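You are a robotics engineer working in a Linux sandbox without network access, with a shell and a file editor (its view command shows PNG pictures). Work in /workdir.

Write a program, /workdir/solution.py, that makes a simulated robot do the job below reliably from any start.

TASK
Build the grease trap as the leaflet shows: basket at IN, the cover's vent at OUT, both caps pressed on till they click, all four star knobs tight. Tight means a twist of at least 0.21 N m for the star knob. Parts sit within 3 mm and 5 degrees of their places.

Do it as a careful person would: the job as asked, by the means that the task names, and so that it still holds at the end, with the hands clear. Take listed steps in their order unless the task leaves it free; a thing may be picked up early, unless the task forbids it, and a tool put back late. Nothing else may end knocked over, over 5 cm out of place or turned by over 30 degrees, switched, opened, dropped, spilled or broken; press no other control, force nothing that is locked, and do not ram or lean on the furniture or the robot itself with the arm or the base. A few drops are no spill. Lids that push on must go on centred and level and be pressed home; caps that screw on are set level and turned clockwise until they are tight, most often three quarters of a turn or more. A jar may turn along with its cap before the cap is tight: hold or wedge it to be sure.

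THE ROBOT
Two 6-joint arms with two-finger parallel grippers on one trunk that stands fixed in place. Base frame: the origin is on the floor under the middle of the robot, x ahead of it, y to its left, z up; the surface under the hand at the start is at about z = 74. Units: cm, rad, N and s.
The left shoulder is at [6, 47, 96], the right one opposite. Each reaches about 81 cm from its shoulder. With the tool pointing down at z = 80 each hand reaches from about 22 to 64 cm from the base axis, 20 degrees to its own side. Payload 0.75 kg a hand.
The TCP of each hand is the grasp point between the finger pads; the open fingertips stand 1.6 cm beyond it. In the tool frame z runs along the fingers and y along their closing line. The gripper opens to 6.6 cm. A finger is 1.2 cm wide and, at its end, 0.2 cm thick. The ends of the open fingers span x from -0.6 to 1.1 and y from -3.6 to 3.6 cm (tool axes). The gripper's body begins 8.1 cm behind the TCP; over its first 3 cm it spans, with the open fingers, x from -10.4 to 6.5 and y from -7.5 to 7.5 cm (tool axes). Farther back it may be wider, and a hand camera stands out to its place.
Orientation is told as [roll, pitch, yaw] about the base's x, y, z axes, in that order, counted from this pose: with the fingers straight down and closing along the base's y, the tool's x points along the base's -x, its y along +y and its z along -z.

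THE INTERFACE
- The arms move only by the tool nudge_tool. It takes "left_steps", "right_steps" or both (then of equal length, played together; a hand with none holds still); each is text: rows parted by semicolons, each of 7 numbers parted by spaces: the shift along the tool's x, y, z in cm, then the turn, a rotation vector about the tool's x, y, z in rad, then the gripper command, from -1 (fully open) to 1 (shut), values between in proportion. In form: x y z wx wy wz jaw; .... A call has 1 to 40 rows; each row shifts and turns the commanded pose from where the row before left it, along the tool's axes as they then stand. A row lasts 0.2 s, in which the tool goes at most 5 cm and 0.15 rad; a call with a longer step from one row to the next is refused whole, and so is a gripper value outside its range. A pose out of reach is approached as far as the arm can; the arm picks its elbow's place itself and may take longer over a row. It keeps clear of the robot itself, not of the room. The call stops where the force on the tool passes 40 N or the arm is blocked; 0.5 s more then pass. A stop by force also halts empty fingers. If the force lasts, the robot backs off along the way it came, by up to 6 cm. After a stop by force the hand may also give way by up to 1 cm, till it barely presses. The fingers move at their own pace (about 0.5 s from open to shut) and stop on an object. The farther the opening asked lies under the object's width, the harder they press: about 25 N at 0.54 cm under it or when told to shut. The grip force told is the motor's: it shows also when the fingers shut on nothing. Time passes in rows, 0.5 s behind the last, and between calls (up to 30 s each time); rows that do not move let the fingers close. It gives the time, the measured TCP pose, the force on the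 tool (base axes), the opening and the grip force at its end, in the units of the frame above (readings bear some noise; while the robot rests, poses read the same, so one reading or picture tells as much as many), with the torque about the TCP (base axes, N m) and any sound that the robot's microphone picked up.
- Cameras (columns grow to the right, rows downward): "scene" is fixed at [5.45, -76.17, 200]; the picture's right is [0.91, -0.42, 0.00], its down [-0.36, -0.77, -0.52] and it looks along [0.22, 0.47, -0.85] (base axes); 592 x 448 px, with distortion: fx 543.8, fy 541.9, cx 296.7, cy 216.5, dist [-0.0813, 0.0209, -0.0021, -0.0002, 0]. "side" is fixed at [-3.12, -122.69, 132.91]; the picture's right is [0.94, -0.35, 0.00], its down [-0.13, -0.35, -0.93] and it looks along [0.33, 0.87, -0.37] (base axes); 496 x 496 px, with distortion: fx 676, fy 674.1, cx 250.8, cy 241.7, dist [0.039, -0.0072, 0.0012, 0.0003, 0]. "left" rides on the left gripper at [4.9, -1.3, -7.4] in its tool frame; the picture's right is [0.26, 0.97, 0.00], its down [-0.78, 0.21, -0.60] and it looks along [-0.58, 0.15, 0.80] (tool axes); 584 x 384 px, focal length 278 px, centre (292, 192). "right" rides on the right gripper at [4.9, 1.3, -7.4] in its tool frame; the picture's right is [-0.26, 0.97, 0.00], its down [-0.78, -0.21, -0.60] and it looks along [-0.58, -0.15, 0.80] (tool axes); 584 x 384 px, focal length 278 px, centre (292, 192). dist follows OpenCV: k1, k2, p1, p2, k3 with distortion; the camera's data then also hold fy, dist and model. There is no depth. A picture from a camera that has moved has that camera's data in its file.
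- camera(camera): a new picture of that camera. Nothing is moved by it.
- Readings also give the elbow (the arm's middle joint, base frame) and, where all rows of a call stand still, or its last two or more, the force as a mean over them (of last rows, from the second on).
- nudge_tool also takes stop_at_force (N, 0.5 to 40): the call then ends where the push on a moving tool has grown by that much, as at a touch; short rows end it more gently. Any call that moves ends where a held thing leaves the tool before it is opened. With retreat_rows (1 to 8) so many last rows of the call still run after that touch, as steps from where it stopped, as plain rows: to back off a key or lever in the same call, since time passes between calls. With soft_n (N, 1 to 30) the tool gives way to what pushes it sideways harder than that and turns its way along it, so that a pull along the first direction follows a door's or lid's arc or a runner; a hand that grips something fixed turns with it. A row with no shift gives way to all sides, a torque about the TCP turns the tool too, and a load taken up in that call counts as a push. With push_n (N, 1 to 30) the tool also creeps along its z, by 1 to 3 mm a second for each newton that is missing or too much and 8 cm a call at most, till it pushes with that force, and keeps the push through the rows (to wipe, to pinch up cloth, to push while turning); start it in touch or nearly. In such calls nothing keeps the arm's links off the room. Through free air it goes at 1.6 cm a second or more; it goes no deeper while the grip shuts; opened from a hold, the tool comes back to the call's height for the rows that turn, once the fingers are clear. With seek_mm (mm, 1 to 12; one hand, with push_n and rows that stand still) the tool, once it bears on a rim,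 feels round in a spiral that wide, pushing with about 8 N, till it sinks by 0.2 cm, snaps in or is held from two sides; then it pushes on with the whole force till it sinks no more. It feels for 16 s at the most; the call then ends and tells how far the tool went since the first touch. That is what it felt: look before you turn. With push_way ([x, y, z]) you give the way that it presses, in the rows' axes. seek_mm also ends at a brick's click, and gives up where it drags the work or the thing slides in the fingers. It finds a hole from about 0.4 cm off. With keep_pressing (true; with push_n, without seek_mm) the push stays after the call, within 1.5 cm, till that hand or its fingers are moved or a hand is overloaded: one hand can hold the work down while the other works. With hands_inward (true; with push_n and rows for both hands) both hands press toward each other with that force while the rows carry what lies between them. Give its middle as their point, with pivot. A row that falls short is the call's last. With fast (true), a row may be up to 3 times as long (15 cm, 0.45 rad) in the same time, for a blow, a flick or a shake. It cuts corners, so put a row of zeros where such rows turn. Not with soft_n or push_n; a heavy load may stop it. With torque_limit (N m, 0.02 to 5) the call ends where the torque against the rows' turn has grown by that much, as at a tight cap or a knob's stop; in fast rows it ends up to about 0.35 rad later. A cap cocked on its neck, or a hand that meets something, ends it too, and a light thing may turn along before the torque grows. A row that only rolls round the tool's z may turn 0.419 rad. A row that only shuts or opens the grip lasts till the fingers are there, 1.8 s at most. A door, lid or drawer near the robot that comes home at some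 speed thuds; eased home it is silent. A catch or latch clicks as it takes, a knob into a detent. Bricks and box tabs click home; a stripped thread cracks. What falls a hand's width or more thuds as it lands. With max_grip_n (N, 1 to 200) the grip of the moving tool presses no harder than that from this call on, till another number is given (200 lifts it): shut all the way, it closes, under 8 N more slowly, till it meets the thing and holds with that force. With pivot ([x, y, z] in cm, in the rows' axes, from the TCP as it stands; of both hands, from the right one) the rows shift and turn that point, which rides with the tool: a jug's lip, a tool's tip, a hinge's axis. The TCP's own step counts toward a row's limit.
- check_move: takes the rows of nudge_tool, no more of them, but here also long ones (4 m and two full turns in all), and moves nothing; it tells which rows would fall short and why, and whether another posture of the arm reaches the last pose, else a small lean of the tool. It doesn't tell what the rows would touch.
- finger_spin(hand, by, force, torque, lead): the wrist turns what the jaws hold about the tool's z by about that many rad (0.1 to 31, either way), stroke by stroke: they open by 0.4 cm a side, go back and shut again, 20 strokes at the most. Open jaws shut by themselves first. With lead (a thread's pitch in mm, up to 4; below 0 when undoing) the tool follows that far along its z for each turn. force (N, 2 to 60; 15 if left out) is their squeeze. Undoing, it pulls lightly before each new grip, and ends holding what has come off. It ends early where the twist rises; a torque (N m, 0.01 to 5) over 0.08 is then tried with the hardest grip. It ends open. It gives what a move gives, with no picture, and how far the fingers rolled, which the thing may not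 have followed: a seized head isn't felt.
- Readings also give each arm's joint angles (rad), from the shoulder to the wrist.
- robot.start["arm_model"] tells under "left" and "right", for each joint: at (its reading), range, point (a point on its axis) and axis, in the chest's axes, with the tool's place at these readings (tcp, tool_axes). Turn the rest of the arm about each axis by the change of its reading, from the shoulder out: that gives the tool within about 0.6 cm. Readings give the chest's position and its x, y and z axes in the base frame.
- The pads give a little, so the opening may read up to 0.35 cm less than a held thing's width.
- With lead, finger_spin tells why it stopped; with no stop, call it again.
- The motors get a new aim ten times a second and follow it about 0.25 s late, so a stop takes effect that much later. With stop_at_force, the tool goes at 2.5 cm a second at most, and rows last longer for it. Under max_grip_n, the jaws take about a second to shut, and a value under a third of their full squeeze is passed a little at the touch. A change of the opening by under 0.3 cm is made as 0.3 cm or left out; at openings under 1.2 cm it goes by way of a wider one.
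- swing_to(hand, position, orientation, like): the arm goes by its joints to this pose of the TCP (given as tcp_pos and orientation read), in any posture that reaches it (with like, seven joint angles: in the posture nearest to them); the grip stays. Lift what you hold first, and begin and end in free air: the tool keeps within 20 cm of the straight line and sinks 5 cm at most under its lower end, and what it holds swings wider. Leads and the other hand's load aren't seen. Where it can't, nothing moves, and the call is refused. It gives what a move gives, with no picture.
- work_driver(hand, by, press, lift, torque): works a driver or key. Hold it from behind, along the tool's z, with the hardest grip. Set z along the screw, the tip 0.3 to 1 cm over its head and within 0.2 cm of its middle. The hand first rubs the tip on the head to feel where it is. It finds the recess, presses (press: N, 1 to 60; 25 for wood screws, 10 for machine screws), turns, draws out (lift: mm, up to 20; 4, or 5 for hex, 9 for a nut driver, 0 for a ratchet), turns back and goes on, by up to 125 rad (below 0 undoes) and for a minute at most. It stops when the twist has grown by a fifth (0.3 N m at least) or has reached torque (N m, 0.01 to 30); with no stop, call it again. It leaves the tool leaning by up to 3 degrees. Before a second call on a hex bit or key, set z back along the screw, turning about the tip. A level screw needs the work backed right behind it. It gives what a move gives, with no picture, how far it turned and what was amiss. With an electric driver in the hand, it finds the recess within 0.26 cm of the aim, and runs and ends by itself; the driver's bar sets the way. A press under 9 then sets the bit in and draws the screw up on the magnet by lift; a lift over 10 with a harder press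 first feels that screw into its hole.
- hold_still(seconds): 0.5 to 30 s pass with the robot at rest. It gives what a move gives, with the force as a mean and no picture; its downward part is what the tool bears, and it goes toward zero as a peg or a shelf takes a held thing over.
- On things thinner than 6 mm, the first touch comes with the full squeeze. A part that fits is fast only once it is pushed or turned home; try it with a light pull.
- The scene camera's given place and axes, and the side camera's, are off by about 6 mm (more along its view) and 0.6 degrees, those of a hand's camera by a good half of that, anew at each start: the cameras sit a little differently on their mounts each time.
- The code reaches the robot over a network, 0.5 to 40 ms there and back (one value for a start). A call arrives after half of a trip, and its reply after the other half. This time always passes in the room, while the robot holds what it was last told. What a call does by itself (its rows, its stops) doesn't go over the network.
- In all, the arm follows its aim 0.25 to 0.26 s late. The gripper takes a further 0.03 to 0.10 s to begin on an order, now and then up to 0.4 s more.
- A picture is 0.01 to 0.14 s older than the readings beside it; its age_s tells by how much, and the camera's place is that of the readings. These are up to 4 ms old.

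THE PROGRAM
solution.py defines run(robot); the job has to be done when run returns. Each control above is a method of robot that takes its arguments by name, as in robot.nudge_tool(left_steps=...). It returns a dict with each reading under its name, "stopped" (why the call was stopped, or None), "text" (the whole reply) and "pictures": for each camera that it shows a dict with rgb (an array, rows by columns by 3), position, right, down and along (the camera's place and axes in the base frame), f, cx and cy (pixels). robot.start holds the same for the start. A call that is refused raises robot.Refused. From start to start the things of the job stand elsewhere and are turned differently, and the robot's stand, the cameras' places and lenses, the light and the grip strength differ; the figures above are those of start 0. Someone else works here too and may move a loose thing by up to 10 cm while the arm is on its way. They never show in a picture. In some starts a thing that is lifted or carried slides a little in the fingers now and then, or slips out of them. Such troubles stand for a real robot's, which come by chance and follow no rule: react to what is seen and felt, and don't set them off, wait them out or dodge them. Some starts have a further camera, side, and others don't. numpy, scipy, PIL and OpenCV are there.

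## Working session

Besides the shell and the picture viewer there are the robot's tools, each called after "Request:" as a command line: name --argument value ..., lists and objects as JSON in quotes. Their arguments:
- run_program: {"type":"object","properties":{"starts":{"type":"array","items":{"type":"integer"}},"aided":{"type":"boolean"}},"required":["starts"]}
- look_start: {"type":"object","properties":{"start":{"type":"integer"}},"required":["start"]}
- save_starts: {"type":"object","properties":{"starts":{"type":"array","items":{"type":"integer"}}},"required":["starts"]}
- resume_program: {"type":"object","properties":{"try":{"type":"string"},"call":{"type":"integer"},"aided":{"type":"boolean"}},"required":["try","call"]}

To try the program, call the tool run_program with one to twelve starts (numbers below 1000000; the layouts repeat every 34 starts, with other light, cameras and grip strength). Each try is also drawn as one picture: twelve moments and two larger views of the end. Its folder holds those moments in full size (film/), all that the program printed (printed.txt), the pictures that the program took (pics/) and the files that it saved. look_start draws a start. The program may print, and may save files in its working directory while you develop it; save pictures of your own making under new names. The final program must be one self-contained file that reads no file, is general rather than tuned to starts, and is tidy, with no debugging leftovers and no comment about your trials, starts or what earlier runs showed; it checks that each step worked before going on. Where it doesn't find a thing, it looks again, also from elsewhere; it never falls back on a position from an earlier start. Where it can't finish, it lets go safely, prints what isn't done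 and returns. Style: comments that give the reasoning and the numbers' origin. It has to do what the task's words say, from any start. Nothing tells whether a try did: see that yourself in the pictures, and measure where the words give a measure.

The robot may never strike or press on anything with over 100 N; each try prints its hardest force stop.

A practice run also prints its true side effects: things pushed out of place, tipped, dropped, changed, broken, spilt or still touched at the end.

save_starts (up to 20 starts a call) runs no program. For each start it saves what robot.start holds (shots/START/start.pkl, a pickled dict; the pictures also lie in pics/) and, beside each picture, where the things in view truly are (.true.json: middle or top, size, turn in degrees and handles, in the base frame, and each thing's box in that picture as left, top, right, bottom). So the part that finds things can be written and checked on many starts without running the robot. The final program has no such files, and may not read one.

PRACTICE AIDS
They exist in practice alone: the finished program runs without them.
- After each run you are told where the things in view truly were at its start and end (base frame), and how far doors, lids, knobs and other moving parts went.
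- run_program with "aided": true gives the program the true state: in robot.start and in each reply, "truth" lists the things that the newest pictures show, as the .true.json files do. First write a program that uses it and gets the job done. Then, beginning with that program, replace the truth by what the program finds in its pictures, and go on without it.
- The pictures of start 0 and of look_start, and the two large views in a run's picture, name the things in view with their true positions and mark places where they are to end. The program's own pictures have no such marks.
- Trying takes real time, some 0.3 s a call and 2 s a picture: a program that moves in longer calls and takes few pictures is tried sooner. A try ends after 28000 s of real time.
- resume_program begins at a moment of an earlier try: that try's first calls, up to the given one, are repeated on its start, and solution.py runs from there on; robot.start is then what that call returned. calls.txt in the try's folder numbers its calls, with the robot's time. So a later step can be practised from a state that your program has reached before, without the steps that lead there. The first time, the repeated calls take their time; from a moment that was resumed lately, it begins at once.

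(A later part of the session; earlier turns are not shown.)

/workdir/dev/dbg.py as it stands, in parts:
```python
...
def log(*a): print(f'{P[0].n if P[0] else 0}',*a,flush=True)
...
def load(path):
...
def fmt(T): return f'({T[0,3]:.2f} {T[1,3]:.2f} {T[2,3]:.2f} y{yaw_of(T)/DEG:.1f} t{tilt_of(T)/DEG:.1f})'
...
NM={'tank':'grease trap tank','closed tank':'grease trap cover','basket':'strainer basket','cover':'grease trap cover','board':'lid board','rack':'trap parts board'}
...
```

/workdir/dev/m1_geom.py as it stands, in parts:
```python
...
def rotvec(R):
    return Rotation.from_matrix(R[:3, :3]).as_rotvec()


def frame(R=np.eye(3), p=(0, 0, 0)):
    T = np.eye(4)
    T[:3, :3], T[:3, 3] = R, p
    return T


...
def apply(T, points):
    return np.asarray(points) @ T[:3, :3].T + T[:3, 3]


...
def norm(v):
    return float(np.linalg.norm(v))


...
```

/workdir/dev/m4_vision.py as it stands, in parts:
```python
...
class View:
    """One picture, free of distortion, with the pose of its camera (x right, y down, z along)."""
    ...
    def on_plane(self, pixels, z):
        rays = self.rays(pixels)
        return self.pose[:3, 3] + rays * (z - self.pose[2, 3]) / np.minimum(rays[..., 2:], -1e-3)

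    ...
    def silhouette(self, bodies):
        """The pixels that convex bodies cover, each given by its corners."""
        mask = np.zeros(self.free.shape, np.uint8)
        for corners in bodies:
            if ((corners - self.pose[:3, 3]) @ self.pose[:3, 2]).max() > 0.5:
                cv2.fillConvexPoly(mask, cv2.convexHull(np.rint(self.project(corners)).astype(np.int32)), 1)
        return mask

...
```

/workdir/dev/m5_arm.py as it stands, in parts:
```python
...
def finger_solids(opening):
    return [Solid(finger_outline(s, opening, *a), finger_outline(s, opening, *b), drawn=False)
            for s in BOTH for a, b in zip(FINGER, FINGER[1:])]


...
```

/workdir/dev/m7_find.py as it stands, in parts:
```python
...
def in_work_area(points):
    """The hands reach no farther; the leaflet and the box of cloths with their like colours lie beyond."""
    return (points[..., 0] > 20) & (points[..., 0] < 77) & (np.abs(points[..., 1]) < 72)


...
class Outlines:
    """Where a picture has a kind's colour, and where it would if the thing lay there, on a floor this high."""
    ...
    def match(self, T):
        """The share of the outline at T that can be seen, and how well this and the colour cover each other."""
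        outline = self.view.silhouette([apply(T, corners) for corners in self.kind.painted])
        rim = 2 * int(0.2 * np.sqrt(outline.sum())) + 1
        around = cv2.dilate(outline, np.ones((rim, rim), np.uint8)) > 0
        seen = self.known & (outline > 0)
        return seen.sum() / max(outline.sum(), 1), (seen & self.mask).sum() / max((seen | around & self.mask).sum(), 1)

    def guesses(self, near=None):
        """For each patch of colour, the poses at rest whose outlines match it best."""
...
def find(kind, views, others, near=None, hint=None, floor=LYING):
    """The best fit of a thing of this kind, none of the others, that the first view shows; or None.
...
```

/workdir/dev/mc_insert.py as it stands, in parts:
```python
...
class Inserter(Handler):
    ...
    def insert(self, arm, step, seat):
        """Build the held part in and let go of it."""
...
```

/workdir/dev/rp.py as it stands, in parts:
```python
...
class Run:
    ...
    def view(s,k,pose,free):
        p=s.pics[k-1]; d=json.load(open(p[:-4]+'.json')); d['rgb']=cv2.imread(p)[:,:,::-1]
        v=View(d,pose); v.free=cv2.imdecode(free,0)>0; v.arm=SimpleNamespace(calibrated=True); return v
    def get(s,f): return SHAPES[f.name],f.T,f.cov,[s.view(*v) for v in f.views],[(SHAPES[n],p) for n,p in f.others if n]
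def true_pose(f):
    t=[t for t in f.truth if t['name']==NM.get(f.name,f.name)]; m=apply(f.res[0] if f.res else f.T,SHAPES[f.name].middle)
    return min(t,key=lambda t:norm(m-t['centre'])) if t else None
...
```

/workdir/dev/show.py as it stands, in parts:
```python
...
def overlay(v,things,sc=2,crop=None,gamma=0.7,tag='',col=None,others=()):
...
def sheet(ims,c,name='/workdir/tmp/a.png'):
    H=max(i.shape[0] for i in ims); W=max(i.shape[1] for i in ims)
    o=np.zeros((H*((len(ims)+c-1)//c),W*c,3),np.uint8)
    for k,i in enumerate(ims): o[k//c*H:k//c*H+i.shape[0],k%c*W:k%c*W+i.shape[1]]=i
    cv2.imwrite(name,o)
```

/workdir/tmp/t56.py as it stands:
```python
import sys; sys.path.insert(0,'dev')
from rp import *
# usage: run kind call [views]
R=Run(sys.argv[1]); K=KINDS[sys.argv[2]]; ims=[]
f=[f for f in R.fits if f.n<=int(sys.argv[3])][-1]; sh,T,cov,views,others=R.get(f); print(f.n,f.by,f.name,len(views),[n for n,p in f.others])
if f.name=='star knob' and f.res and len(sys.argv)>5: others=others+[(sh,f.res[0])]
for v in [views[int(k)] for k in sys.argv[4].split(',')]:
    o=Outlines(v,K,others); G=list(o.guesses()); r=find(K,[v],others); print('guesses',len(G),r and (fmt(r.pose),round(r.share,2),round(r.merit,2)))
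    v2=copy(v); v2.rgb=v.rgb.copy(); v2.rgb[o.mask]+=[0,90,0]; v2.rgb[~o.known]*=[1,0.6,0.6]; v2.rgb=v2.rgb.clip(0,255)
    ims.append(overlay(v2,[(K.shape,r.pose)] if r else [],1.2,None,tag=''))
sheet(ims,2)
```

```bash
cd /workdir && export OMP_NUM_THREADS=1 && sed -n 80,120p dev/dbg.py; cat > tmp/t57.py <<'E'
import sys; sys.path.insert(0,'dev')
from rp import *
R=Run(sys.argv[1])
for f in R.fits:
    if int(sys.argv[2])<=f.n<=int(sys.argv[3]) and f.name==sys.argv[4]:
        t=true_pose(f)
        print(f.n,f.by,len(f.views),fmt(f.T),'->',f.res and (fmt(f.res[0]),round(f.res[1],2),f.res[2]),t and (t['centre'],t['tilt']))
E
python tmp/t57.py 037_start117 53 70 "star knob" | cut -c1-220
```

```text
            if id(s) not in names: names[id(s)]='tank%d'%len(names); FITS.append(s); pickle.dump(dict(new=names[id(s)],shape=s),out)
        if 1:
            pickle.dump(dict(n=P[0].n,by=sys._getframe(1).f_code.co_name,name=names[id(shape)],T=T,cov=cov,k=k,views=[(v.k,v.pose,cv2.imencode('.png',v.free.astype(np.uint8))[1]) for v in views],others=[(names.get(id(s)),p) for s,p in others],res=r and (r.pose,r.share,r.count),truth=P[0].truth),out); out.flush()
        P[0].__dict__['fit']=r
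        return r
    for m in mods: m.fit=fit
def trace(cls):
    """Log the main methods."""
    wrap_method(cls,'recognise',after=lambda r,w,t,views,hint:log(' rec',t.name,r,fmt(t.pose),tru(t)))
    wrap_method(cls,'take',before=lambda w,a,t,g:log(' take',a.name,t.name,g),after=lambda r,w,a,t,g:log('  took',a.opening,'lean',round(np.arccos(min(1,-a.tool[2,2]))/DEG),tru(t)))
    wrap_method(cls,'fit_held',after=lambda r,w,a,view:log('  held',r and f'{r.share:.2f} n{r.count}','hold',a.hold[:3,3],'%.0f'%(np.arctan2(a.hold[0,2],-a.hold[2,2])/DEG),a.opening))
55 agreed 5 (39.43 39.68 74.44 y31.3 t4.9) -> ('(39.13 39.90 74.70 y30.7 t5.2)', np.float64(0.36), 459) ([39.3, 39.8, 75.6], 0)
55 agreed 5 (39.09 40.05 74.63 y31.8 t10.6) -> ('(39.11 39.96 74.70 y30.5 t7.5)', np.float64(0.35), 458) ([39.3, 39.8, 75.6], 0)
55 agreed 5 (44.97 49.12 74.46 y26.8 t13.9) -> ('(44.68 49.25 73.82 y27.4 t8.3)', np.float64(0.32), 501) ([44.8, 49.2, 74.8], 0)
55 agreed 5 (41.43 30.89 74.66 y65.4 t14.6) -> ('(41.47 30.99 74.64 y66.4 t8.2)', np.float64(0.42), 373) ([41.7, 30.9, 75.6], 0)
55 agreed 5 (39.19 40.13 74.28 y30.9 t2.4) -> ('(39.08 39.92 74.70 y30.9 t7.3)', np.float64(0.35), 458) ([39.3, 39.8, 75.6], 0)
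55 agreed 5 (39.43 39.68 74.44 y31.3 t4.9) -> ('(39.13 39.90 74.70 y30.7 t5.2)', np.float64(0.36), 459) ([39.3, 39.8, 75.6], 0)
55 agreed 5 (39.09 40.05 74.63 y31.8 t10.6) -> ('(39.11 39.96 74.70 y30.5 t7.5)', np.float64(0.35), 458) ([39.3, 39.8, 75.6], 0)
55 agreed 5 (44.97 49.12 74.46 y26.8 t13.9) -> ('(44.68 49.25 73.82 y27.4 t8.3)', np.float64(0.32), 501) ([44.8, 49.2, 74.8], 0)
55 agreed 5 (44.79 48.95 74.16 y27.0 t2.2) -> ('(44.75 49.23 73.84 y26.6 t4.3)', np.float64(0.33), 501) ([44.8, 49.2, 74.8], 0)
55 agreed 5 (39.19 40.13 74.28 y30.9 t2.4) -> ('(39.08 39.92 74.70 y30.9 t7.3)', np.float64(0.35), 458) ([39.3, 39.8, 75.6], 0)
55 agreed 5 (39.43 39.68 74.44 y31.3 t4.9) -> ('(39.13 39.90 74.70 y30.7 t5.2)', np.float64(0.36), 459) ([39.3, 39.8, 75.6], 0)
55 agreed 5 (39.09 40.05 74.63 y31.8 t10.6) -> ('(39.11 39.96 74.70 y30.5 t7.5)', np.float64(0.35), 458) ([39.3, 39.8, 75.6], 0)
55 agreed 5 (44.97 49.12 74.46 y26.8 t13.9) -> ('(44.68 49.25 73.82 y27.4 t8.3)', np.float64(0.32), 501) ([44.8, 49.2, 74.8], 0)
55 agreed 5 (44.79 48.95 74.16 y27.0 t2.2) -> ('(44.75 49.23 73.84 y26.6 t4.3)', np.float64(0.33), 501) ([44.8, 49.2, 74.8], 0)
55 agreed 5 (39.19 40.13 74.28 y30.9 t2.4) -> ('(39.08 39.92 74.70 y30.9 t7.3)', np.float64(0.35), 458) ([39.3, 39.8, 75.6], 0)
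55 agreed 5 (39.43 39.68 74.44 y31.3 t4.9) -> ('(39.13 39.90 74.70 y30.7 t5.2)', np.float64(0.36), 459) ([39.3, 39.8, 75.6], 0)
55 agreed 5 (39.09 40.05 74.63 y31.8 t10.6) -> ('(39.11 39.96 74.70 y30.5 t7.5)', np.float64(0.35), 458) ([39.3, 39.8, 75.6], 0)
55 agreed 5 (44.97 49.12 74.46 y26.8 t13.9) -> ('(44.68 49.25 73.82 y27.4 t8.3)', np.float64(0.32), 501) ([44.8, 49.2, 74.8], 0)
55 agreed 5 (44.79 48.95 74.16 y27.0 t2.2) -> ('(44.75 49.23 73.84 y26.6 t4.3)', np.float64(0.33), 501) ([44.8, 49.2, 74.8], 0)
55 agreed 5 (39.19 40.13 74.28 y30.9 t2.4) -> ('(39.08 39.92 74.70 y30.9 t7.3)', np.float64(0.35), 458) ([39.3, 39.8, 75.6], 0)
57 agreed 6 (39.43 39.68 74.44 y31.3 t4.9) -> ('(39.10 39.88 74.74 y31.3 t4.6)', np.float64(0.34), 580) ([39.3, 39.8, 75.6], 0)
57 agreed 6 (39.09 40.05 74.63 y31.8 t10.6) -> ('(39.07 39.93 74.74 y31.2 t7.0)', np.float64(0.33), 578) ([39.3, 39.8, 75.6], 0)
57 agreed 6 (44.97 49.12 74.46 y26.8 t13.9) -> ('(44.68 49.25 73.82 y27.4 t8.3)', np.float64(0.32), 501) ([44.8, 49.2, 74.8], 0)
57 agreed 6 (44.79 48.95 74.16 y27.0 t2.2) -> ('(44.75 49.23 73.84 y26.6 t4.3)', np.float64(0.33), 501) ([44.8, 49.2, 74.8], 0)
57 agreed 6 (39.19 40.13 74.28 y30.9 t2.4) -> ('(39.09 39.91 74.73 y31.2 t5.7)', np.float64(0.34), 581) ([39.3, 39.8, 75.6], 0)
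57 agreed 6 (39.02 40.42 74.28 y29.4 t0.6) -> ('(39.12 39.88 74.76 y31.1 t3.7)', np.float64(0.35), 576) ([39.3, 39.8, 75.6], 0)
57 agreed 6 (39.43 39.68 74.44 y31.3 t4.9) -> ('(39.10 39.88 74.74 y31.3 t4.6)', np.float64(0.34), 580) ([39.3, 39.8, 75.6], 0)
57 agreed 6 (39.09 40.05 74.63 y31.8 t10.6) -> ('(39.07 39.93 74.74 y31.2 t7.0)', np.float64(0.33), 578) ([39.3, 39.8, 75.6], 0)
57 agreed 6 (44.97 49.12 74.46 y26.8 t13.9) -> ('(44.68 49.25 73.82 y27.4 t8.3)', np.float64(0.32), 501) ([44.8, 49.2, 74.8], 0)
57 agreed 6 (44.79 48.95 74.16 y27.0 t2.2) -> ('(44.75 49.23 73.84 y26.6 t4.3)', np.float64(0.33), 501) ([44.8, 49.2, 74.8], 0)
57 agreed 6 (39.19 40.13 74.28 y30.9 t2.4) -> ('(39.09 39.91 74.73 y31.2 t5.7)', np.float64(0.34), 581) ([39.3, 39.8, 75.6], 0)
57 agreed 6 (39.02 40.42 74.28 y29.4 t0.6) -> ('(39.12 39.88 74.76 y31.1 t3.7)', np.float64(0.35), 576) ([39.3, 39.8, 75.6], 0)
57 agreed 6 (39.43 39.68 74.44 y31.3 t4.9) -> ('(39.10 39.88 74.74 y31.3 t4.6)', np.float64(0.34), 580) ([39.3, 39.8, 75.6], 0)
57 agreed 6 (39.09 40.05 74.63 y31.8 t10.6) -> ('(39.07 39.93 74.74 y31.2 t7.0)', np.float64(0.33), 578) ([39.3, 39.8, 75.6], 0)
57 agreed 6 (44.97 49.12 74.46 y26.8 t13.9) -> ('(44.68 49.25 73.82 y27.4 t8.3)', np.float64(0.32), 501) ([44.8, 49.2, 74.8], 0)
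57 agreed 6 (44.79 48.95 74.16 y27.0 t2.2) -> ('(44.75 49.23 73.84 y26.6 t4.3)', np.float64(0.33), 501) ([44.8, 49.2, 74.8], 0)
57 agreed 6 (39.19 40.13 74.28 y30.9 t2.4) -> ('(39.09 39.91 74.73 y31.2 t5.7)', np.float64(0.34), 581) ([39.3, 39.8, 75.6], 0)
57 agreed 6 (39.02 40.42 74.28 y29.4 t0.6) -> ('(39.12 39.88 74.76 y31.1 t3.7)', np.float64(0.35), 576) ([39.3, 39.8, 75.6], 0)
59 agreed 7 (39.43 39.68 74.44 y31.3 t4.9) -> ('(39.10 39.88 74.74 y31.3 t4.6)', np.float64(0.34), 580) ([39.3, 39.8, 75.6], 0)
59 agreed 7 (39.09 40.05 74.63 y31.8 t10.6) -> ('(39.07 39.93 74.74 y31.2 t7.0)', np.float64(0.33), 578) ([39.3, 39.8, 75.6], 0)
59 agreed 7 (44.97 49.12 74.46 y26.8 t13.9) -> ('(44.68 49.25 73.82 y27.4 t8.3)', np.float64(0.32), 501) ([44.8, 49.2, 74.8], 0)
59 agreed 7 (44.79 48.95 74.16 y27.0 t2.2) -> ('(44.75 49.23 73.84 y26.6 t4.3)', np.float64(0.33), 501) ([44.8, 49.2, 74.8], 0)
59 agreed 7 (39.19 40.13 74.28 y30.9 t2.4) -> ('(39.09 39.91 74.73 y31.2 t5.7)', np.float64(0.34), 581) ([39.3, 39.8, 75.6], 0)
59 agreed 7 (39.02 40.42 74.28 y29.4 t0.6) -> ('(39.12 39.88 74.76 y31.1 t3.7)', np.float64(0.35), 576) ([39.3, 39.8, 75.6], 0)
59 agreed 7 (39.43 39.68 74.44 y31.3 t4.9) -> ('(39.10 39.88 74.74 y31.3 t4.6)', np.float64(0.34), 580) ([39.3, 39.8, 75.6], 0)
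59 agreed 7 (39.09 40.05 74.63 y31.8 t10.6) -> ('(39.07 39.93 74.74 y31.2 t7.0)', np.float64(0.33), 578) ([39.3, 39.8, 75.6], 0)
59 agreed 7 (44.97 49.12 74.46 y26.8 t13.9) -> ('(44.68 49.25 73.82 y27.4 t8.3)', np.float64(0.32), 501) ([44.8, 49.2, 74.8], 0)
59 agreed 7 (44.79 48.95 74.16 y27.0 t2.2) -> ('(44.75 49.23 73.84 y26.6 t4.3)', np.float64(0.33), 501) ([44.8, 49.2, 74.8], 0)
59 agreed 7 (39.19 40.13 74.28 y30.9 t2.4) -> ('(39.09 39.91 74.73 y31.2 t5.7)', np.float64(0.34), 581) ([39.3, 39.8, 75.6], 0)
59 agreed 7 (39.02 40.42 74.28 y29.4 t0.6) -> ('(39.12 39.88 74.76 y31.1 t3.7)', np.float64(0.35), 576) ([39.3, 39.8, 75.6], 0)
59 agreed 7 (39.43 39.68 74.44 y31.3 t4.9) -> ('(39.10 39.88 74.74 y31.3 t4.6)', np.float64(0.34), 580) ([39.3, 39.8, 75.6], 0)
59 agreed 7 (39.09 40.05 74.63 y31.8 t10.6) -> ('(39.07 39.93 74.74 y31.2 t7.0)', np.float64(0.33), 578) ([39.3, 39.8, 75.6], 0)
59 agreed 7 (44.97 49.12 74.46 y26.8 t13.9) -> ('(44.68 49.25 73.82 y27.4 t8.3)', np.float64(0.32), 501) ([44.8, 49.2, 74.8], 0)
59 agreed 7 (44.79 48.95 74.16 y27.0 t2.2) -> ('(44.75 49.23 73.84 y26.6 t4.3)', np.float64(0.33), 501) ([44.8, 49.2, 74.8], 0)
59 agreed 7 (39.19 40.13 74.28 y30.9 t2.4) -> ('(39.09 39.91 74.73 y31.2 t5.7)', np.float64(0.34), 581) ([39.3, 39.8, 75.6], 0)
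59 agreed 7 (39.02 40.42 74.28 y29.4 t0.6) -> ('(39.12 39.88 74.76 y31.1 t3.7)', np.float64(0.35), 576) ([39.3, 39.8, 75.6], 0)
68 agreed 4 (45.80 -63.80 75.73 y-24.7 t107.1) -> ('(45.57 -63.95 75.40 y-23.9 t106.8)', np.float64(0.18), 531) ([41.7, 30.9, 75.6], 0)
68 agreed 4 (45.80 -63.80 75.73 y-24.7 t107.1) -> ('(45.57 -63.95 75.40 y-23.9 t106.8)', np.float64(0.18), 531) ([41.7, 30.9, 75.6], 0)
68 agreed 4 (45.80 -63.80 75.73 y-24.7 t107.1) -> ('(45.57 -63.95 75.40 y-23.9 t106.8)', np.float64(0.18), 531) ([41.7, 30.9, 75.6], 0)
70 agreed 5 (45.80 -63.80 75.73 y-24.7 t107.1) -> ('(45.57 -63.95 75.40 y-23.9 t106.8)', np.float64(0.18), 531) ([41.7, 30.9, 75.6], 0)
70 agreed 5 (45.80 -63.80 75.73 y-24.7 t107.1) -> ('(45.57 -63.95 75.40 y-23.9 t106.8)', np.float64(0.18), 531) ([41.7, 30.9, 75.6], 0)
70 agreed 5 (45.80 -63.80 75.73 y-24.7 t107.1) -> ('(45.57 -63.95 75.40 y-23.9 t106.8)', np.float64(0.18), 531) ([41.7, 30.9, 75.6], 0)
```

```bash
cd /workdir && export OMP_NUM_THREADS=1 && cat > tmp/t58.py <<'E'
import sys; sys.path.insert(0,'dev')
from rp import *
for run in sys.argv[1:]:
    R=Run(run); done=set(); cache={}; truths={}
    for f in R.fits:
        if f.by in('agreed',):
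            for t in f.truth: truths[(t['name'],round(t['centre'][0]),round(t['centre'][1]))]=t
    for f in R.fits:
        if f.by!='agreed' or not f.res: continue
        K=KINDS[f.name]; m=apply(f.res[0],K.shape.middle)
        key=(f.name,len(f.views),f.views[0][0],tuple(np.round(m/1.0)))
        if key in done: continue
        done.add(key)
        views=[]
        for v in f.views:
            if v[0] not in cache: cache[v[0]]=R.view(*v)
            views.append(cache[v[0]])
        others=[(SHAPES[n],p) for n,p in f.others if n]
        seen,ov=np.array([Outlines(v,K,others).match(f.res[0]) for v in views]).T
        c=[norm((m-t['centre'])[:2]) for t in truths.values() if t['name']==NM.get(f.name.replace('full ',''),f.name)]
        e=min(c) if c else 99
        print(run[4:],f.name.replace(' ','_'),'OK' if e<1.2 else 'BAD','%.1f'%e,'share %.2f'%f.res[1],'back',(np.minimum(seen,ov)>0.35).sum(),'of',(seen>0.35).sum(),'ov %.2f'%(seen@ov/(seen.sum()+0.01)))
E
ls runs | grep -E '^03[2-7]' | tr '\n' ' '; (python tmp/t58.py $(ls runs | grep -E '^037') > tmp/o1.txt &  python tmp/t58.py $(ls runs | grep -E '^035') > tmp/o2.txt; wait); cat tmp/o1.txt tmp/o2.txt | grep BAD | sort -k2,2 -k6,6r | awk '$6>0.24' | head -70; echo; cat tmp/o1.txt tmp/o2.txt | grep OK | awk '$6<0.42 || $8<2' | sort -k2,2 -k6,6 | head -60
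```

```text
032_start0 032_start1 032_start14 032_start16 033_start0 034_start0 034_start1 034_start16 035_start104 035_start105 035_start106 035_start107 035_start108 035_start109 035_start110 035_start111 036_start2 037_start112 037_start113 037_start114 037_start115 037_start116 037_start117 037_start118 037_start119 start106 basket BAD 1.7 share 0.61 back 3 of 3 ov 0.82
start114 basket BAD 3.0 share 0.41 back 4 of 4 ov 0.86
start105 basket BAD 2.6 share 0.27 back 4 of 4 ov 0.78
start104 board BAD 99.0 share 0.64 back 2 of 2 ov 0.84
start116 board BAD 99.0 share 0.64 back 3 of 3 ov 0.86
start111 board BAD 4.0 share 0.55 back 2 of 2 ov 0.49
start112 board BAD 99.0 share 0.51 back 3 of 3 ov 0.62
start115 board BAD 3.0 share 0.50 back 2 of 2 ov 0.65
start105 board BAD 2.5 share 0.49 back 2 of 2 ov 0.67
start116 board BAD 99.0 share 0.49 back 4 of 4 ov 0.72
start104 board BAD 99.0 share 0.46 back 4 of 4 ov 0.72
start112 board BAD 99.0 share 0.45 back 2 of 2 ov 0.79
start107 board BAD 3.1 share 0.43 back 3 of 3 ov 0.70
start119 board BAD 2.5 share 0.43 back 3 of 3 ov 0.72
start119 board BAD 2.5 share 0.43 back 3 of 3 ov 0.72
start113 board BAD 15.1 share 0.40 back 4 of 4 ov 0.55
start118 board BAD 4.5 share 0.39 back 3 of 3 ov 0.65
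start112 board BAD 99.0 share 0.35 back 3 of 3 ov 0.64
start113 board BAD 16.1 share 0.34 back 2 of 4 ov 0.52
start113 board BAD 7.7 share 0.31 back 4 of 4 ov 0.61
start118 board BAD 2.5 share 0.25 back 2 of 2 ov 0.67
start116 cover BAD 1.4 share 0.57 back 4 of 4 ov 0.84
start106 full_rack BAD 1.5 share 0.51 back 4 of 4 ov 0.80
start106 outlet_tee BAD 1.6 share 0.72 back 1 of 1 ov 0.94
start106 outlet_tee BAD 1.5 share 0.69 back 2 of 2 ov 0.95
start107 outlet_tee BAD 51.5 share 0.41 back 2 of 2 ov 0.47
start113 outlet_tee BAD 2.0 share 0.38 back 4 of 4 ov 0.56
start107 outlet_tee BAD 50.5 share 0.29 back 1 of 3 ov 0.31
start116 rodding_cap BAD 1.2 share 0.87 back 2 of 2 ov 0.87
start105 star_knob BAD 46.9 share 0.99 back 1 of 1 ov 0.75
start118 star_knob BAD 42.6 share 0.78 back 0 of 0 ov 0.21
start116 star_knob BAD 1.3 share 0.60 back 3 of 3 ov 0.65
start116 star_knob BAD 1.2 share 0.56 back 2 of 3 ov 0.48
start116 star_knob BAD 1.2 share 0.46 back 3 of 3 ov 0.75
start118 star_knob BAD 42.5 share 0.41 back 1 of 1 ov 0.51
start113 star_knob BAD 17.5 share 0.38 back 2 of 2 ov 0.56
start113 star_knob BAD 18.2 share 0.31 back 2 of 2 ov 0.53

start116 basket OK 1.0 share 0.30 back 4 of 4 ov 0.67
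start117 basket OK 0.2 share 0.57 back 1 of 1 ov 0.81
start118 board OK 0.1 share 0.34 back 2 of 2 ov 0.80
start117 board OK 0.4 share 0.38 back 2 of 2 ov 0.83
start119 outlet_tee OK 0.2 share 0.72 back 1 of 1 ov 0.93
start107 outlet_tee OK 0.8 share 0.75 back 1 of 1 ov 0.91
start117 rodding_cap OK 0.1 share 0.79 back 1 of 1 ov 0.90
start111 rodding_cap OK 0.3 share 0.93 back 1 of 1 ov 0.86
start118 star_knob OK 0.4 share 0.30 back 4 of 4 ov 0.78
start118 star_knob OK 0.4 share 0.30 back 4 of 4 ov 0.78
start118 star_knob OK 0.4 share 0.30 back 4 of 4 ov 0.78
start118 star_knob OK 0.5 share 0.30 back 4 of 4 ov 0.78
start118 star_knob OK 0.5 share 0.30 back 4 of 4 ov 0.78
start118 star_knob OK 0.5 share 0.30 back 4 of 4 ov 0.78
start118 star_knob OK 0.6 share 0.30 back 4 of 4 ov 0.77
start118 star_knob OK 0.6 share 0.30 back 4 of 4 ov 0.77
start118 star_knob OK 0.6 share 0.30 back 4 of 4 ov 0.77
start117 star_knob OK 0.1 share 0.31 back 4 of 4 ov 0.63
start117 star_knob OK 0.1 share 0.31 back 4 of 4 ov 0.63
start118 star_knob OK 0.6 share 0.31 back 4 of 4 ov 0.77
start118 star_knob OK 0.6 share 0.31 back 4 of 4 ov 0.77
start118 star_knob OK 0.6 share 0.31 back 4 of 4 ov 0.77
start117 star_knob OK 0.0 share 0.32 back 4 of 4 ov 0.81
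start117 star_knob OK 0.0 share 0.32 back 4 of 4 ov 0.81
start117 star_knob OK 0.0 share 0.32 back 4 of 4 ov 0.81
start118 star_knob OK 0.5 share 0.32 back 4 of 4 ov 0.60
start118 star_knob OK 0.5 share 0.32 back 4 of 4 ov 0.61
start118 star_knob OK 0.5 share 0.32 back 4 of 4 ov 0.61
start118 star_knob OK 0.5 share 0.32 back 4 of 4 ov 0.61
start117 star_knob OK 0.0 share 0.34 back 4 of 4 ov 0.82
start117 star_knob OK 0.0 share 0.34 back 4 of 4 ov 0.82
start117 star_knob OK 0.0 share 0.34 back 4 of 4 ov 0.82
start117 star_knob OK 0.1 share 0.34 back 5 of 5 ov 0.62
start117 star_knob OK 0.1 share 0.34 back 5 of 5 ov 0.62
start118 star_knob OK 0.5 share 0.34 back 5 of 5 ov 0.59
start118 star_knob OK 0.5 share 0.34 back 5 of 5 ov 0.59
start117 star_knob OK 0.1 share 0.36 back 3 of 3 ov 0.66
start117 star_knob OK 0.1 share 0.36 back 4 of 4 ov 0.66
start118 star_knob OK 0.5 share 0.40 back 3 of 4 ov 0.58
start118 star_knob OK 0.5 share 0.41 back 4 of 4 ov 0.71
start106 vent_cap OK 1.0 share 0.41 back 3 of 3 ov 0.82
start118 vent_cap OK 0.5 share 0.71 back 1 of 2 ov 0.53
start105 vent_cap OK 0.2 share 0.79 back 1 of 1 ov 0.93
```

```bash
cd /workdir && export OMP_NUM_THREADS=1 && cut -c1-200 runs/037_start113/out.txt | head -20; python tmp/t57.py 037_start113 40 90 "cover" | cut -c1-200 | sort -u | head; python tmp/t56.py 037_start113 "cover" 57 0,1,2,3,4,5
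```

```text
41  found full rack (53.88 -38.21 73.71 y-94.0 t0.3) E[-0.26  0.22 -0.  ] Y-94 T0
41  found basket (60.62 -45.04 74.50 y79.4 t0.2) E[-0.16  0.07 -0.3 ] Y79 T0
41  found outlet tee (41.68 -62.63 76.37 y132.1 t88.9) E[-0.19  0.04 -0.25] Y132 T90
49  found board (54.68 25.20 73.80 y90.2 t0.2) E[-0.42  0.2   0.  ] Y-90 T0
49  found rodding cap (40.40 21.19 74.48 y15.0 t1.8) E[-0.33  0.06 -0.27] Y-21 T0
49  found vent cap (46.30 12.49 74.56 y15.0 t2.6) E[-0.31  0.16 -0.24] Y28 T0
49  found star knob (48.40 29.44 74.62 y35.1 t2.5) E[-0.47  0.13 -0.18] Y154 T0
49  found star knob (41.05 44.17 73.91 y45.9 t3.7) E[-0.51  0.11 -0.09] Y-75 T0
49  found star knob (42.00 34.03 74.59 y49.8 t5.6) E[-0.56  0.16 -0.21] Y-70 T0
49  found star knob (54.53 44.74 73.91 y1.3 t3.0) E[-0.55  0.21 -0.09] Y61 T0
80 Traceback (most recent call last):
  File "/workdir/dev/drv.py", line 51, in main
    w=Builder(robot); w.look_round(); log('offsets',w.left.offsets/DEG,w.right.offsets/DEG); w.rate_stations()
                      ~~~~~~~~~~~~^^
  File "/workdir/dev/m8_world.py", line 269, in look_round
    raise Setback(f"not found: {', '.join(missing)}")
m1_geom.Setback: not found: cover

49 agreed star knob 4 ['tank', 'rack', 'inlet pipe', 'weir plate', 'weir plate', 'scum plate', 'scum plate', 'basket', 'outlet tee', 'board', 'rodding cap', 'vent cap', 'star knob', 'star knob', 'star knob']Traceback (most recent call last):
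  File "/workdir/tmp/t56.py", line 7, in <module>
    for v in [views[int(k)] for k in sys.argv[4].split(',')]:
              ~~~~~^^^^^^^^
IndexError: list index out of range
```

View /workdir/tmp/a.png

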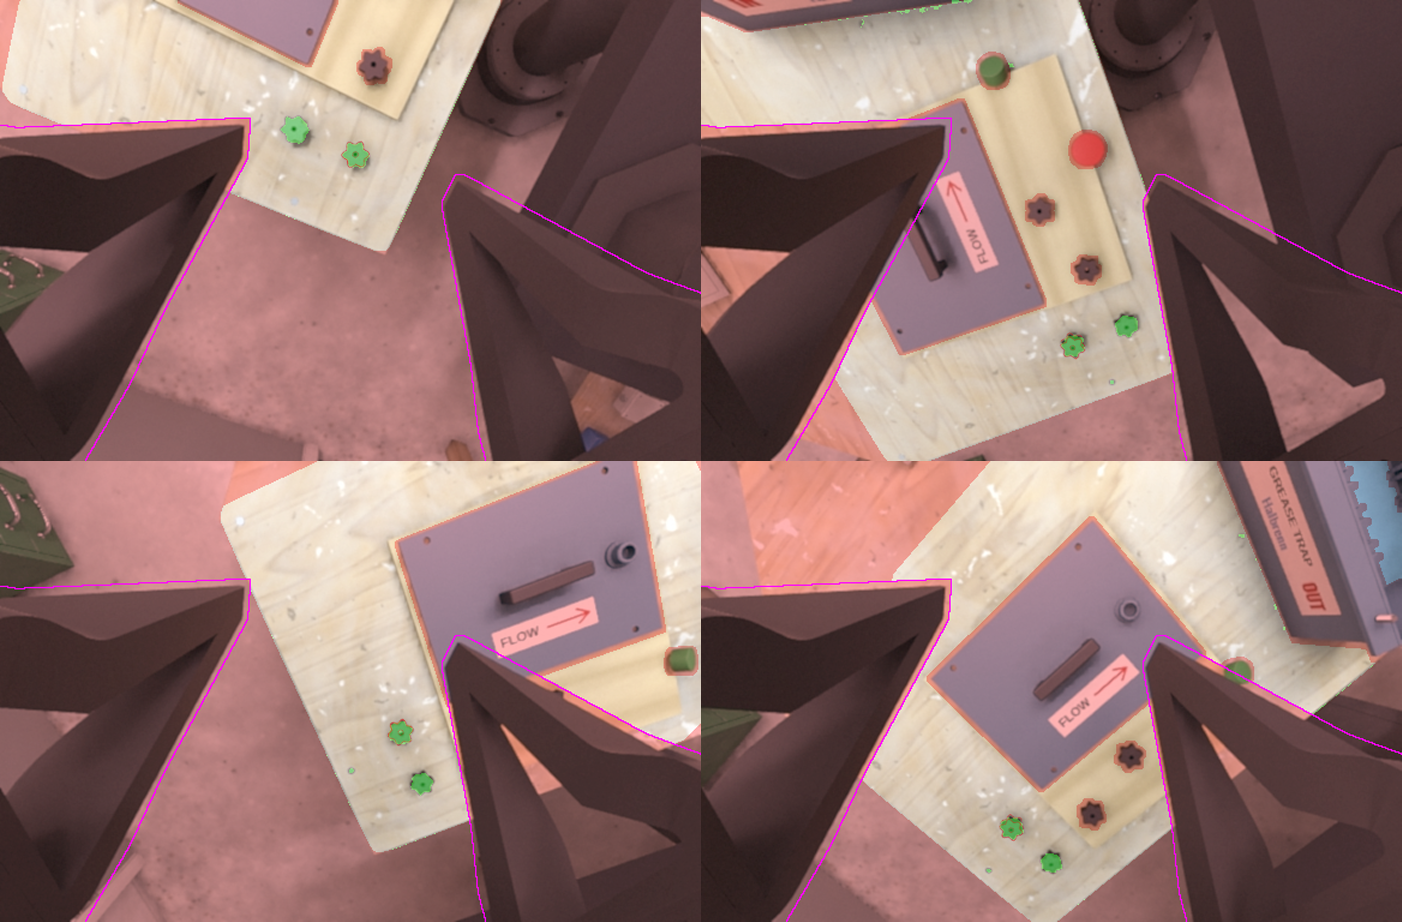

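```bash
cd /workdir && export OMP_NUM_THREADS=1 && cat > tmp/t56.py <<'E'
import sys; sys.path.insert(0,'dev')
from rp import *
if os.path.exists('tmp/a.png'): os.remove('tmp/a.png')
# usage: run kind call views [names to drop]
R=Run(sys.argv[1]); K=KINDS[sys.argv[2]]; ims=[]
f=[f for f in R.fits if f.n<=int(sys.argv[3])][-1]; drop=sys.argv[5].split(',') if len(sys.argv)>5 else []
f.others=[(n,p) for n,p in f.others if n not in drop]; sh,T,cov,views,others=R.get(f); print(f.n,f.by,f.name,len(views),[n for n,p in f.others])
for v in [views[int(k)] for k in sys.argv[4].split(',') if int(k)<len(views)]:
    o=Outlines(v,K,others); G=list(o.guesses()); r=find(K,[v],others); print('guesses',len(G),r and (fmt(r.pose),round(r.share,2),round(r.merit,2)))
    v2=copy(v); v2.rgb=v.rgb.copy(); v2.rgb[o.mask]+=[0,90,0]; v2.rgb[~o.known]*=[1,0.6,0.6]; v2.rgb=v2.rgb.clip(0,255)
    ims.append(overlay(v2,[(K.shape,r.pose)] if r else [],1.0,None,tag=''))
sheet(ims,2)
E
python tmp/t56.py 037_start113 "cover" 57 0,1,2,3 board
```

```text
49 agreed star knob 4 ['tank', 'rack', 'inlet pipe', 'weir plate', 'weir plate', 'scum plate', 'scum plate', 'basket', 'outlet tee', 'rodding cap', 'vent cap', 'star knob', 'star knob', 'star knob']
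guesses 0 None
guesses 0 None
guesses 0 None
guesses 0 None
```

View /workdir/tmp/a.png

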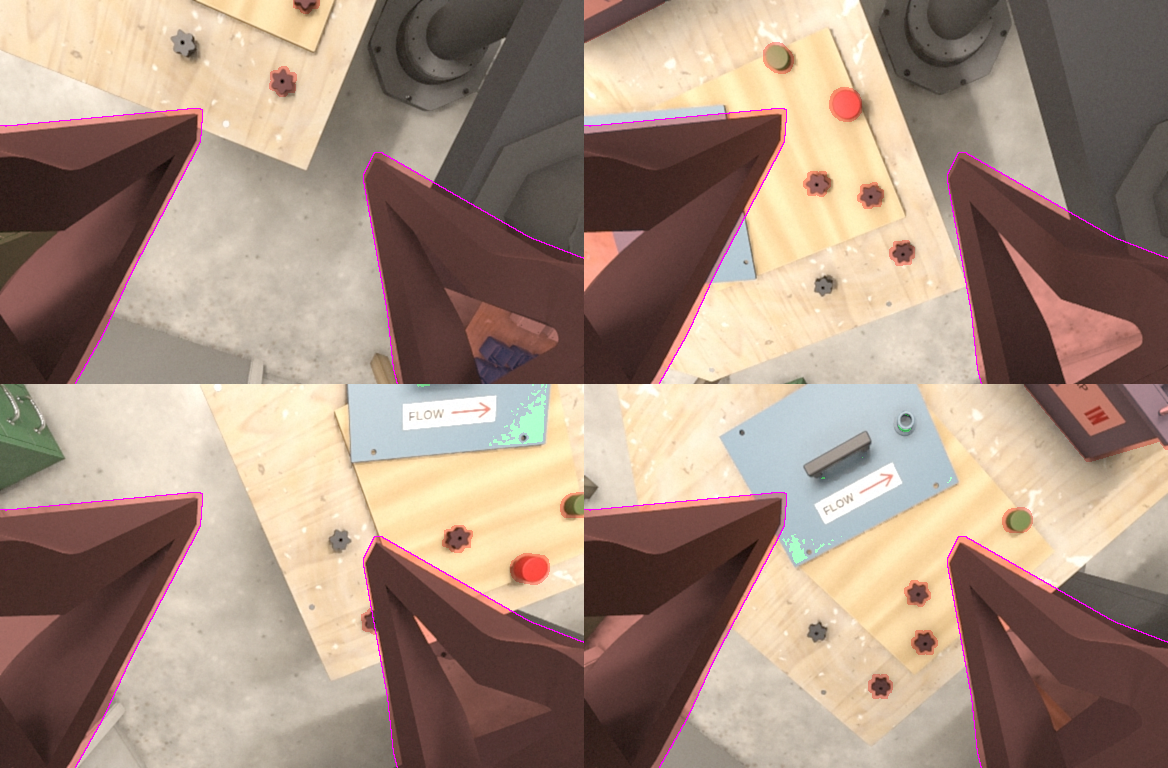

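```bash
cd /workdir && export OMP_NUM_THREADS=1 && cat > tmp/t59.py <<'E'
import sys; sys.path.insert(0,'dev')
from rp import *
# colour statistics per run and camera
def chans(v):
    r,g,b=np.log(cv2.GaussianBlur(v.rgb,(0,0),0.8)+10).transpose(2,0,1); return np.dstack([r-g,b-g,r-b,v.rgb.mean(2)])
out=[]
for run in sys.argv[2:]:
    try: R=Run(run)
    except Exception as e: continue
    cnt={}; cache={}
    for f in R.fits:
        if not f.res or f.res[1]<0.45 or f.by not in('agreed','recognise'): continue
        name='tank' if f.name.startswith('tank') else f.name
        for v in f.views:
            cam=os.path.basename(R.pics[v[0]-1]).split('_')[1][:-4]
            if cam=='scene' or (name,v[0]) in cache or cnt.get((name,cam),0)>=4: continue
            cache[name,v[0]]=1
            V=R.view(*v); C=chans(V); others=[(SHAPES[n],p) for n,p in f.others if n]
            K=KINDS.get(name); 
            if K is None: continue
            m=V.silhouette([apply(f.res[0],c) for c in (K.painted if name!='tank' else K.painted)])
            m=(cv2.erode(m,np.ones((3,3),np.uint8))>0)&V.free
            if m.sum()<60: continue
            cnt[name,cam]=cnt.get((name,cam),0)+1
            spots=V.on_plane(np.indices(m.shape)[::-1].transpose(1,2,0),TABLE)
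            wood=V.free&in_work_area(spots)&(C[...,2]>0.15)&(C[...,2]<0.65)&(C[...,0]>0)&(C[...,3]>60)
            tone=np.percentile(C[wood][:,2],40) if wood.any() else np.nan
            fing=cv2.erode((~V.free).astype(np.uint8),np.ones((15,15),np.uint8))>0; fing&=(C[...,3]<110)
            out.append(dict(run=run,cam=cam,name=name,q=np.percentile(C[m],[25,50,75],axis=0),tone=tone,light=np.percentile(C[wood][:,3],60) if wood.any() else np.nan,fing=np.median(C[fing],0)))
pickle.dump(out,open(sys.argv[1],'wb'))
E
L=$(ls runs | grep -E '^0(2[4-9]|3)' | while read d; do [ -f runs/$d/fits.pkl ] && echo $d; done); echo $L | wc -w; A=$(echo "$L" | awk 'NR%2'); B=$(echo "$L" | awk 'NR%2==0'); (python tmp/t59.py tmp/c1.pkl $A & python tmp/t59.py tmp/c2.pkl $B; wait) 2>&1 | tail -3
cat > tmp/t60.py <<'E'
import pickle,numpy as np
D=pickle.load(open('tmp/c1.pkl','rb'))+pickle.load(open('tmp/c2.pkl','rb'))
np.set_printoptions(precision=2,suppress=True,linewidth=200)
for name in sorted({d['name'] for d in D}):
    E=[d for d in D if d['name']==name]; q=np.array([d['q'][1] for d in E]); f=np.array([d['fing'] for d in E]); t=np.array([d['tone'] for d in E])
    P=lambda a:np.nanpercentile(a,[0,5,50,95,100])
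    print(name.ljust(12),len(E),'red',P(q[:,0]),'blue',P(q[:,1]),'warm',P(q[:,2]),'\n      warm-f',P(q[:,2]-f[:,2]),'warm-tone',P(q[:,2]-t))
print('tone',np.nanpercentile([d['tone'] for d in D],[0,5,50,95,100]),'fing',np.nanpercentile([d['fing'] for d in D],[0,5,50,95,100],axis=0).T)
E
python tmp/t60.py
```

```text
37
basket       81 red [0.44 0.49 0.6  0.73 0.77] blue [-1.07 -0.9  -0.61 -0.38 -0.33] warm [0.73 0.86 1.22 1.63 1.78] 
      warm-f [0.63 0.76 1.16 1.54 1.57] warm-tone [0.44 0.56 0.95 1.31 1.43]
board        64 red [-0.26 -0.24  0.09  0.17  0.19] blue [-0.41 -0.38 -0.22  0.17  0.19] warm [-0.43 -0.4   0.3   0.53  0.56] 
      warm-f [-0.43 -0.42  0.22  0.39  0.4 ] warm-tone [-0.63 -0.63  0.03  0.21  0.32]
cover        102 red [-0.3  -0.27 -0.2  -0.14 -0.11] blue [-0.01 -0.    0.12  0.18  0.2 ] warm [-0.48 -0.44 -0.33 -0.16 -0.13] 
      warm-f [-0.49 -0.44 -0.38 -0.34 -0.32] warm-tone [-0.7  -0.68 -0.59 -0.5  -0.38]
full rack    70 red [0.21 0.22 0.29 0.35 0.43] blue [-1.49 -1.44 -1.09 -0.7  -0.42] warm [0.75 0.94 1.37 1.76 1.78] 
      warm-f [0.54 0.86 1.3  1.68 1.75] warm-tone [0.42 0.65 1.09 1.46 1.52]
inlet pipe   36 red [-0.05 -0.04 -0.01  0.04  0.05] blue [-0.09 -0.06 -0.    0.07  0.09] warm [-0.12 -0.11 -0.01  0.09  0.12] 
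      warm-f [-0.19 -0.18 -0.13 -0.06 -0.03] warm-tone [-0.48 -0.46 -0.39 -0.27 -0.25]
outlet tee   79 red [-0.03 -0.03  0.01  0.11  0.14] blue [-0.11 -0.1  -0.01  0.07  0.09] warm [-0.1  -0.09  0.02  0.19  0.25] 
      warm-f [-0.16 -0.13 -0.06  0.02  0.11] warm-tone [-0.34 -0.32 -0.26 -0.11 -0.1 ]
rodding cap  73 red [0.67 0.75 0.93 1.07 1.11] blue [-0.25 -0.2  -0.08 -0.02 -0.01] warm [0.75 0.83 1.01 1.27 1.35] 
      warm-f [0.62 0.72 0.95 1.17 1.19] warm-tone [0.47 0.52 0.71 0.97 1.02]
scum plate   64 red [0.01 0.03 0.19 0.33 0.37] blue [-1.46 -1.42 -0.87 -0.42 -0.37] warm [0.39 0.44 1.07 1.71 1.77] 
      warm-f [0.3  0.35 0.99 1.61 1.67] warm-tone [0.13 0.18 0.74 1.38 1.45]
star knob    121 red [-0.35 -0.02  0.01  0.07  0.11] blue [-0.21 -0.13 -0.01  0.06  0.22] warm [-0.57 -0.07  0.02  0.16  0.27] 
      warm-f [-0.57 -0.2  -0.05  0.03  0.17] warm-tone [-0.8  -0.41 -0.26 -0.09 -0.03]
tank         156 red [-0.33 -0.3  -0.22 -0.03  0.07] blue [-0.15  0.01  0.15  0.24  0.27] warm [-0.58 -0.52 -0.36 -0.06  0.18] 
      warm-f [-0.55 -0.52 -0.44 -0.15 -0.02] warm-tone [-0.77 -0.74 -0.64 -0.33 -0.12]
vent cap     60 red [-0.75 -0.71 -0.58 -0.39 -0.31] blue [-0.72 -0.67 -0.56 -0.41 -0.35] warm [-0.17 -0.15 -0.04  0.24  0.31] 
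      warm-f [-0.23 -0.19 -0.12  0.12  0.19] warm-tone [-0.53 -0.5  -0.32 -0.05  0.08]
weir plate   64 red [-0.01 -0.    0.02  0.09  0.1 ] blue [-0.26 -0.14 -0.03  0.    0.02] warm [-0.01  0.    0.05  0.23  0.38] 
      warm-f [-0.15 -0.12  0.02  0.11  0.33] warm-tone [-0.34 -0.31 -0.21 -0.08  0.12]
tone [0.18 0.2  0.27 0.39 0.54] fing [[-0.03 -0.01  0.03  0.09  0.13]
 [-0.25 -0.14 -0.04  0.03  0.07]
 [-0.07 -0.02  0.07  0.2   0.35]
 [20.67 24.82 40.33 55.   67.33]]
```

```bash
cd /workdir && export OMP_NUM_THREADS=1 && cat > tmp/t61.py <<'E'
import sys; sys.path.insert(0,'dev')
from rp import *
D=pickle.load(open('tmp/c1.pkl','rb'))+pickle.load(open('tmp/c2.pkl','rb'))
casts={}
for d in D:
    k=d['run'],d['cam']
    if k not in casts:
        p=f"runs/{k[0]}/pics/000_{k[1]}.png"
        if not os.path.exists(p): casts[k]=None; continue
        j=json.load(open(p[:-4]+'.json')); j['rgb']=cv2.imread(p)[:,:,::-1]
        s=1 if k[1]=='right' else -1
        mount=frame(np.c_[[-0.26*s,0.97,0],[-0.78,-0.21*s,-0.6],[-0.58,-0.15*s,0.8]],[4.9,1.3*s,-7.4]); mount[:3,:3]=rot(rotvec(mount))
        v=View(j,mount); m=cv2.erode(v.silhouette([s.corners for s in finger_solids(6.6)]),np.ones((31,31),np.uint8))>0
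        m&=v.rgb.mean(2)<110
        r,g,b=np.log(cv2.GaussianBlur(v.rgb,(0,0),2)[m]+10).T
        casts[k]=np.array([np.median(r-g),np.median(b-g),np.median(r-b),np.median(v.rgb[m])])
print(np.percentile([c for c in casts.values() if c is not None],[0,5,50,95,100],axis=0).T, sum(c is None for c in casts.values()))
D=[d for d in D if casts[d['run'],d['cam']] is not None]
for name in sorted({d['name'] for d in D}):
    E=[d for d in D if d['name']==name]; q=np.array([d['q'][1] for d in E]); f=np.array([casts[d['run'],d['cam']] for d in E])
    P=lambda a:np.nanpercentile(a,[0,5,50,95,100])
    sl=[np.polyfit(f[:,k],q[:,k],1)[0] for k in range(3)]
    q=q-f
    print(name.ljust(12),len(E),'red',P(q[:,0]),'blue',P(q[:,1]),'warm',P(q[:,2]),np.array(sl))
print('tone',P([d['tone']-casts[d['run'],d['cam']][2] for d in D]))
E
python tmp/t61.py
```

```text
[[-0.01 -0.01  0.03  0.09  0.14]
 [-0.2  -0.19 -0.07  0.02  0.02]
 [-0.01 -0.01  0.08  0.22  0.28]
 [17.   19.1  24.   31.9  36.  ]] 5
basket       81 red [0.42 0.46 0.58 0.68 0.68] blue [-0.93 -0.83 -0.57 -0.31 -0.26] warm [0.66 0.73 1.13 1.5  1.54] [0.76 0.6  0.79]
board        64 red [-0.27 -0.26  0.03  0.12  0.13] blue [-0.24 -0.23 -0.14  0.21  0.21] warm [-0.47 -0.45  0.18  0.35  0.37] [2.1  2.4  2.75]
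cover        100 red [-0.3  -0.28 -0.22 -0.2  -0.18] blue [0.15 0.17 0.19 0.22 0.23] warm [-0.53 -0.48 -0.41 -0.36 -0.34] [1.29 1.01 1.23]
full rack    70 red [0.19 0.21 0.25 0.3  0.32] blue [-1.41 -1.38 -1.   -0.65 -0.28] warm [0.48 0.88 1.28 1.66 1.74] [0.78 0.3  0.33]
inlet pipe   36 red [-0.05 -0.05 -0.03 -0.02 -0.01] blue [0.03 0.05 0.06 0.08 0.09] warm [-0.13 -0.12 -0.09 -0.06 -0.04] [0.87 1.06 0.98]
outlet tee   79 red [-0.03 -0.03 -0.01  0.03  0.05] blue [-0.03  0.02  0.05  0.07  0.08] warm [-0.1  -0.09 -0.06 -0.    0.09] [1.02 1.19 1.12]
rodding cap  67 red [0.63 0.69 0.9  1.05 1.07] blue [-0.09 -0.07 -0.02  0.01  0.02] warm [0.64 0.69 0.94 1.13 1.17] [-0.2   1.    0.55]
scum plate   64 red [-0.04 -0.02  0.18  0.3   0.32] blue [-1.39 -1.32 -0.82 -0.34 -0.29] warm [0.27 0.36 1.02 1.59 1.65] [0.24 0.43 0.33]
star knob    115 red [-0.36 -0.03 -0.02  0.02  0.06] blue [-0.08  0.02  0.06  0.08  0.26] warm [-0.6  -0.12 -0.07  0.01  0.14] [1.09 0.93 1.02]
tank         144 red [-0.33 -0.32 -0.25 -0.08 -0.  ] blue [0.02 0.12 0.21 0.24 0.26] warm [-0.57 -0.55 -0.46 -0.17 -0.01] [1.37 1.16 1.29]
vent cap     58 red [-0.75 -0.73 -0.61 -0.43 -0.39] blue [-0.6  -0.59 -0.51 -0.33 -0.27] warm [-0.22 -0.18 -0.14  0.09  0.16] [1.38 0.59 1.26]
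weir plate   64 red [-0.06 -0.05  0.    0.04  0.09] blue [-0.19 -0.04 -0.    0.08  0.1 ] warm [-0.14 -0.13  0.01  0.08  0.31] [0.54 0.62 0.56]
tone [-0.01  0.09  0.19  0.32  0.4 ]
```

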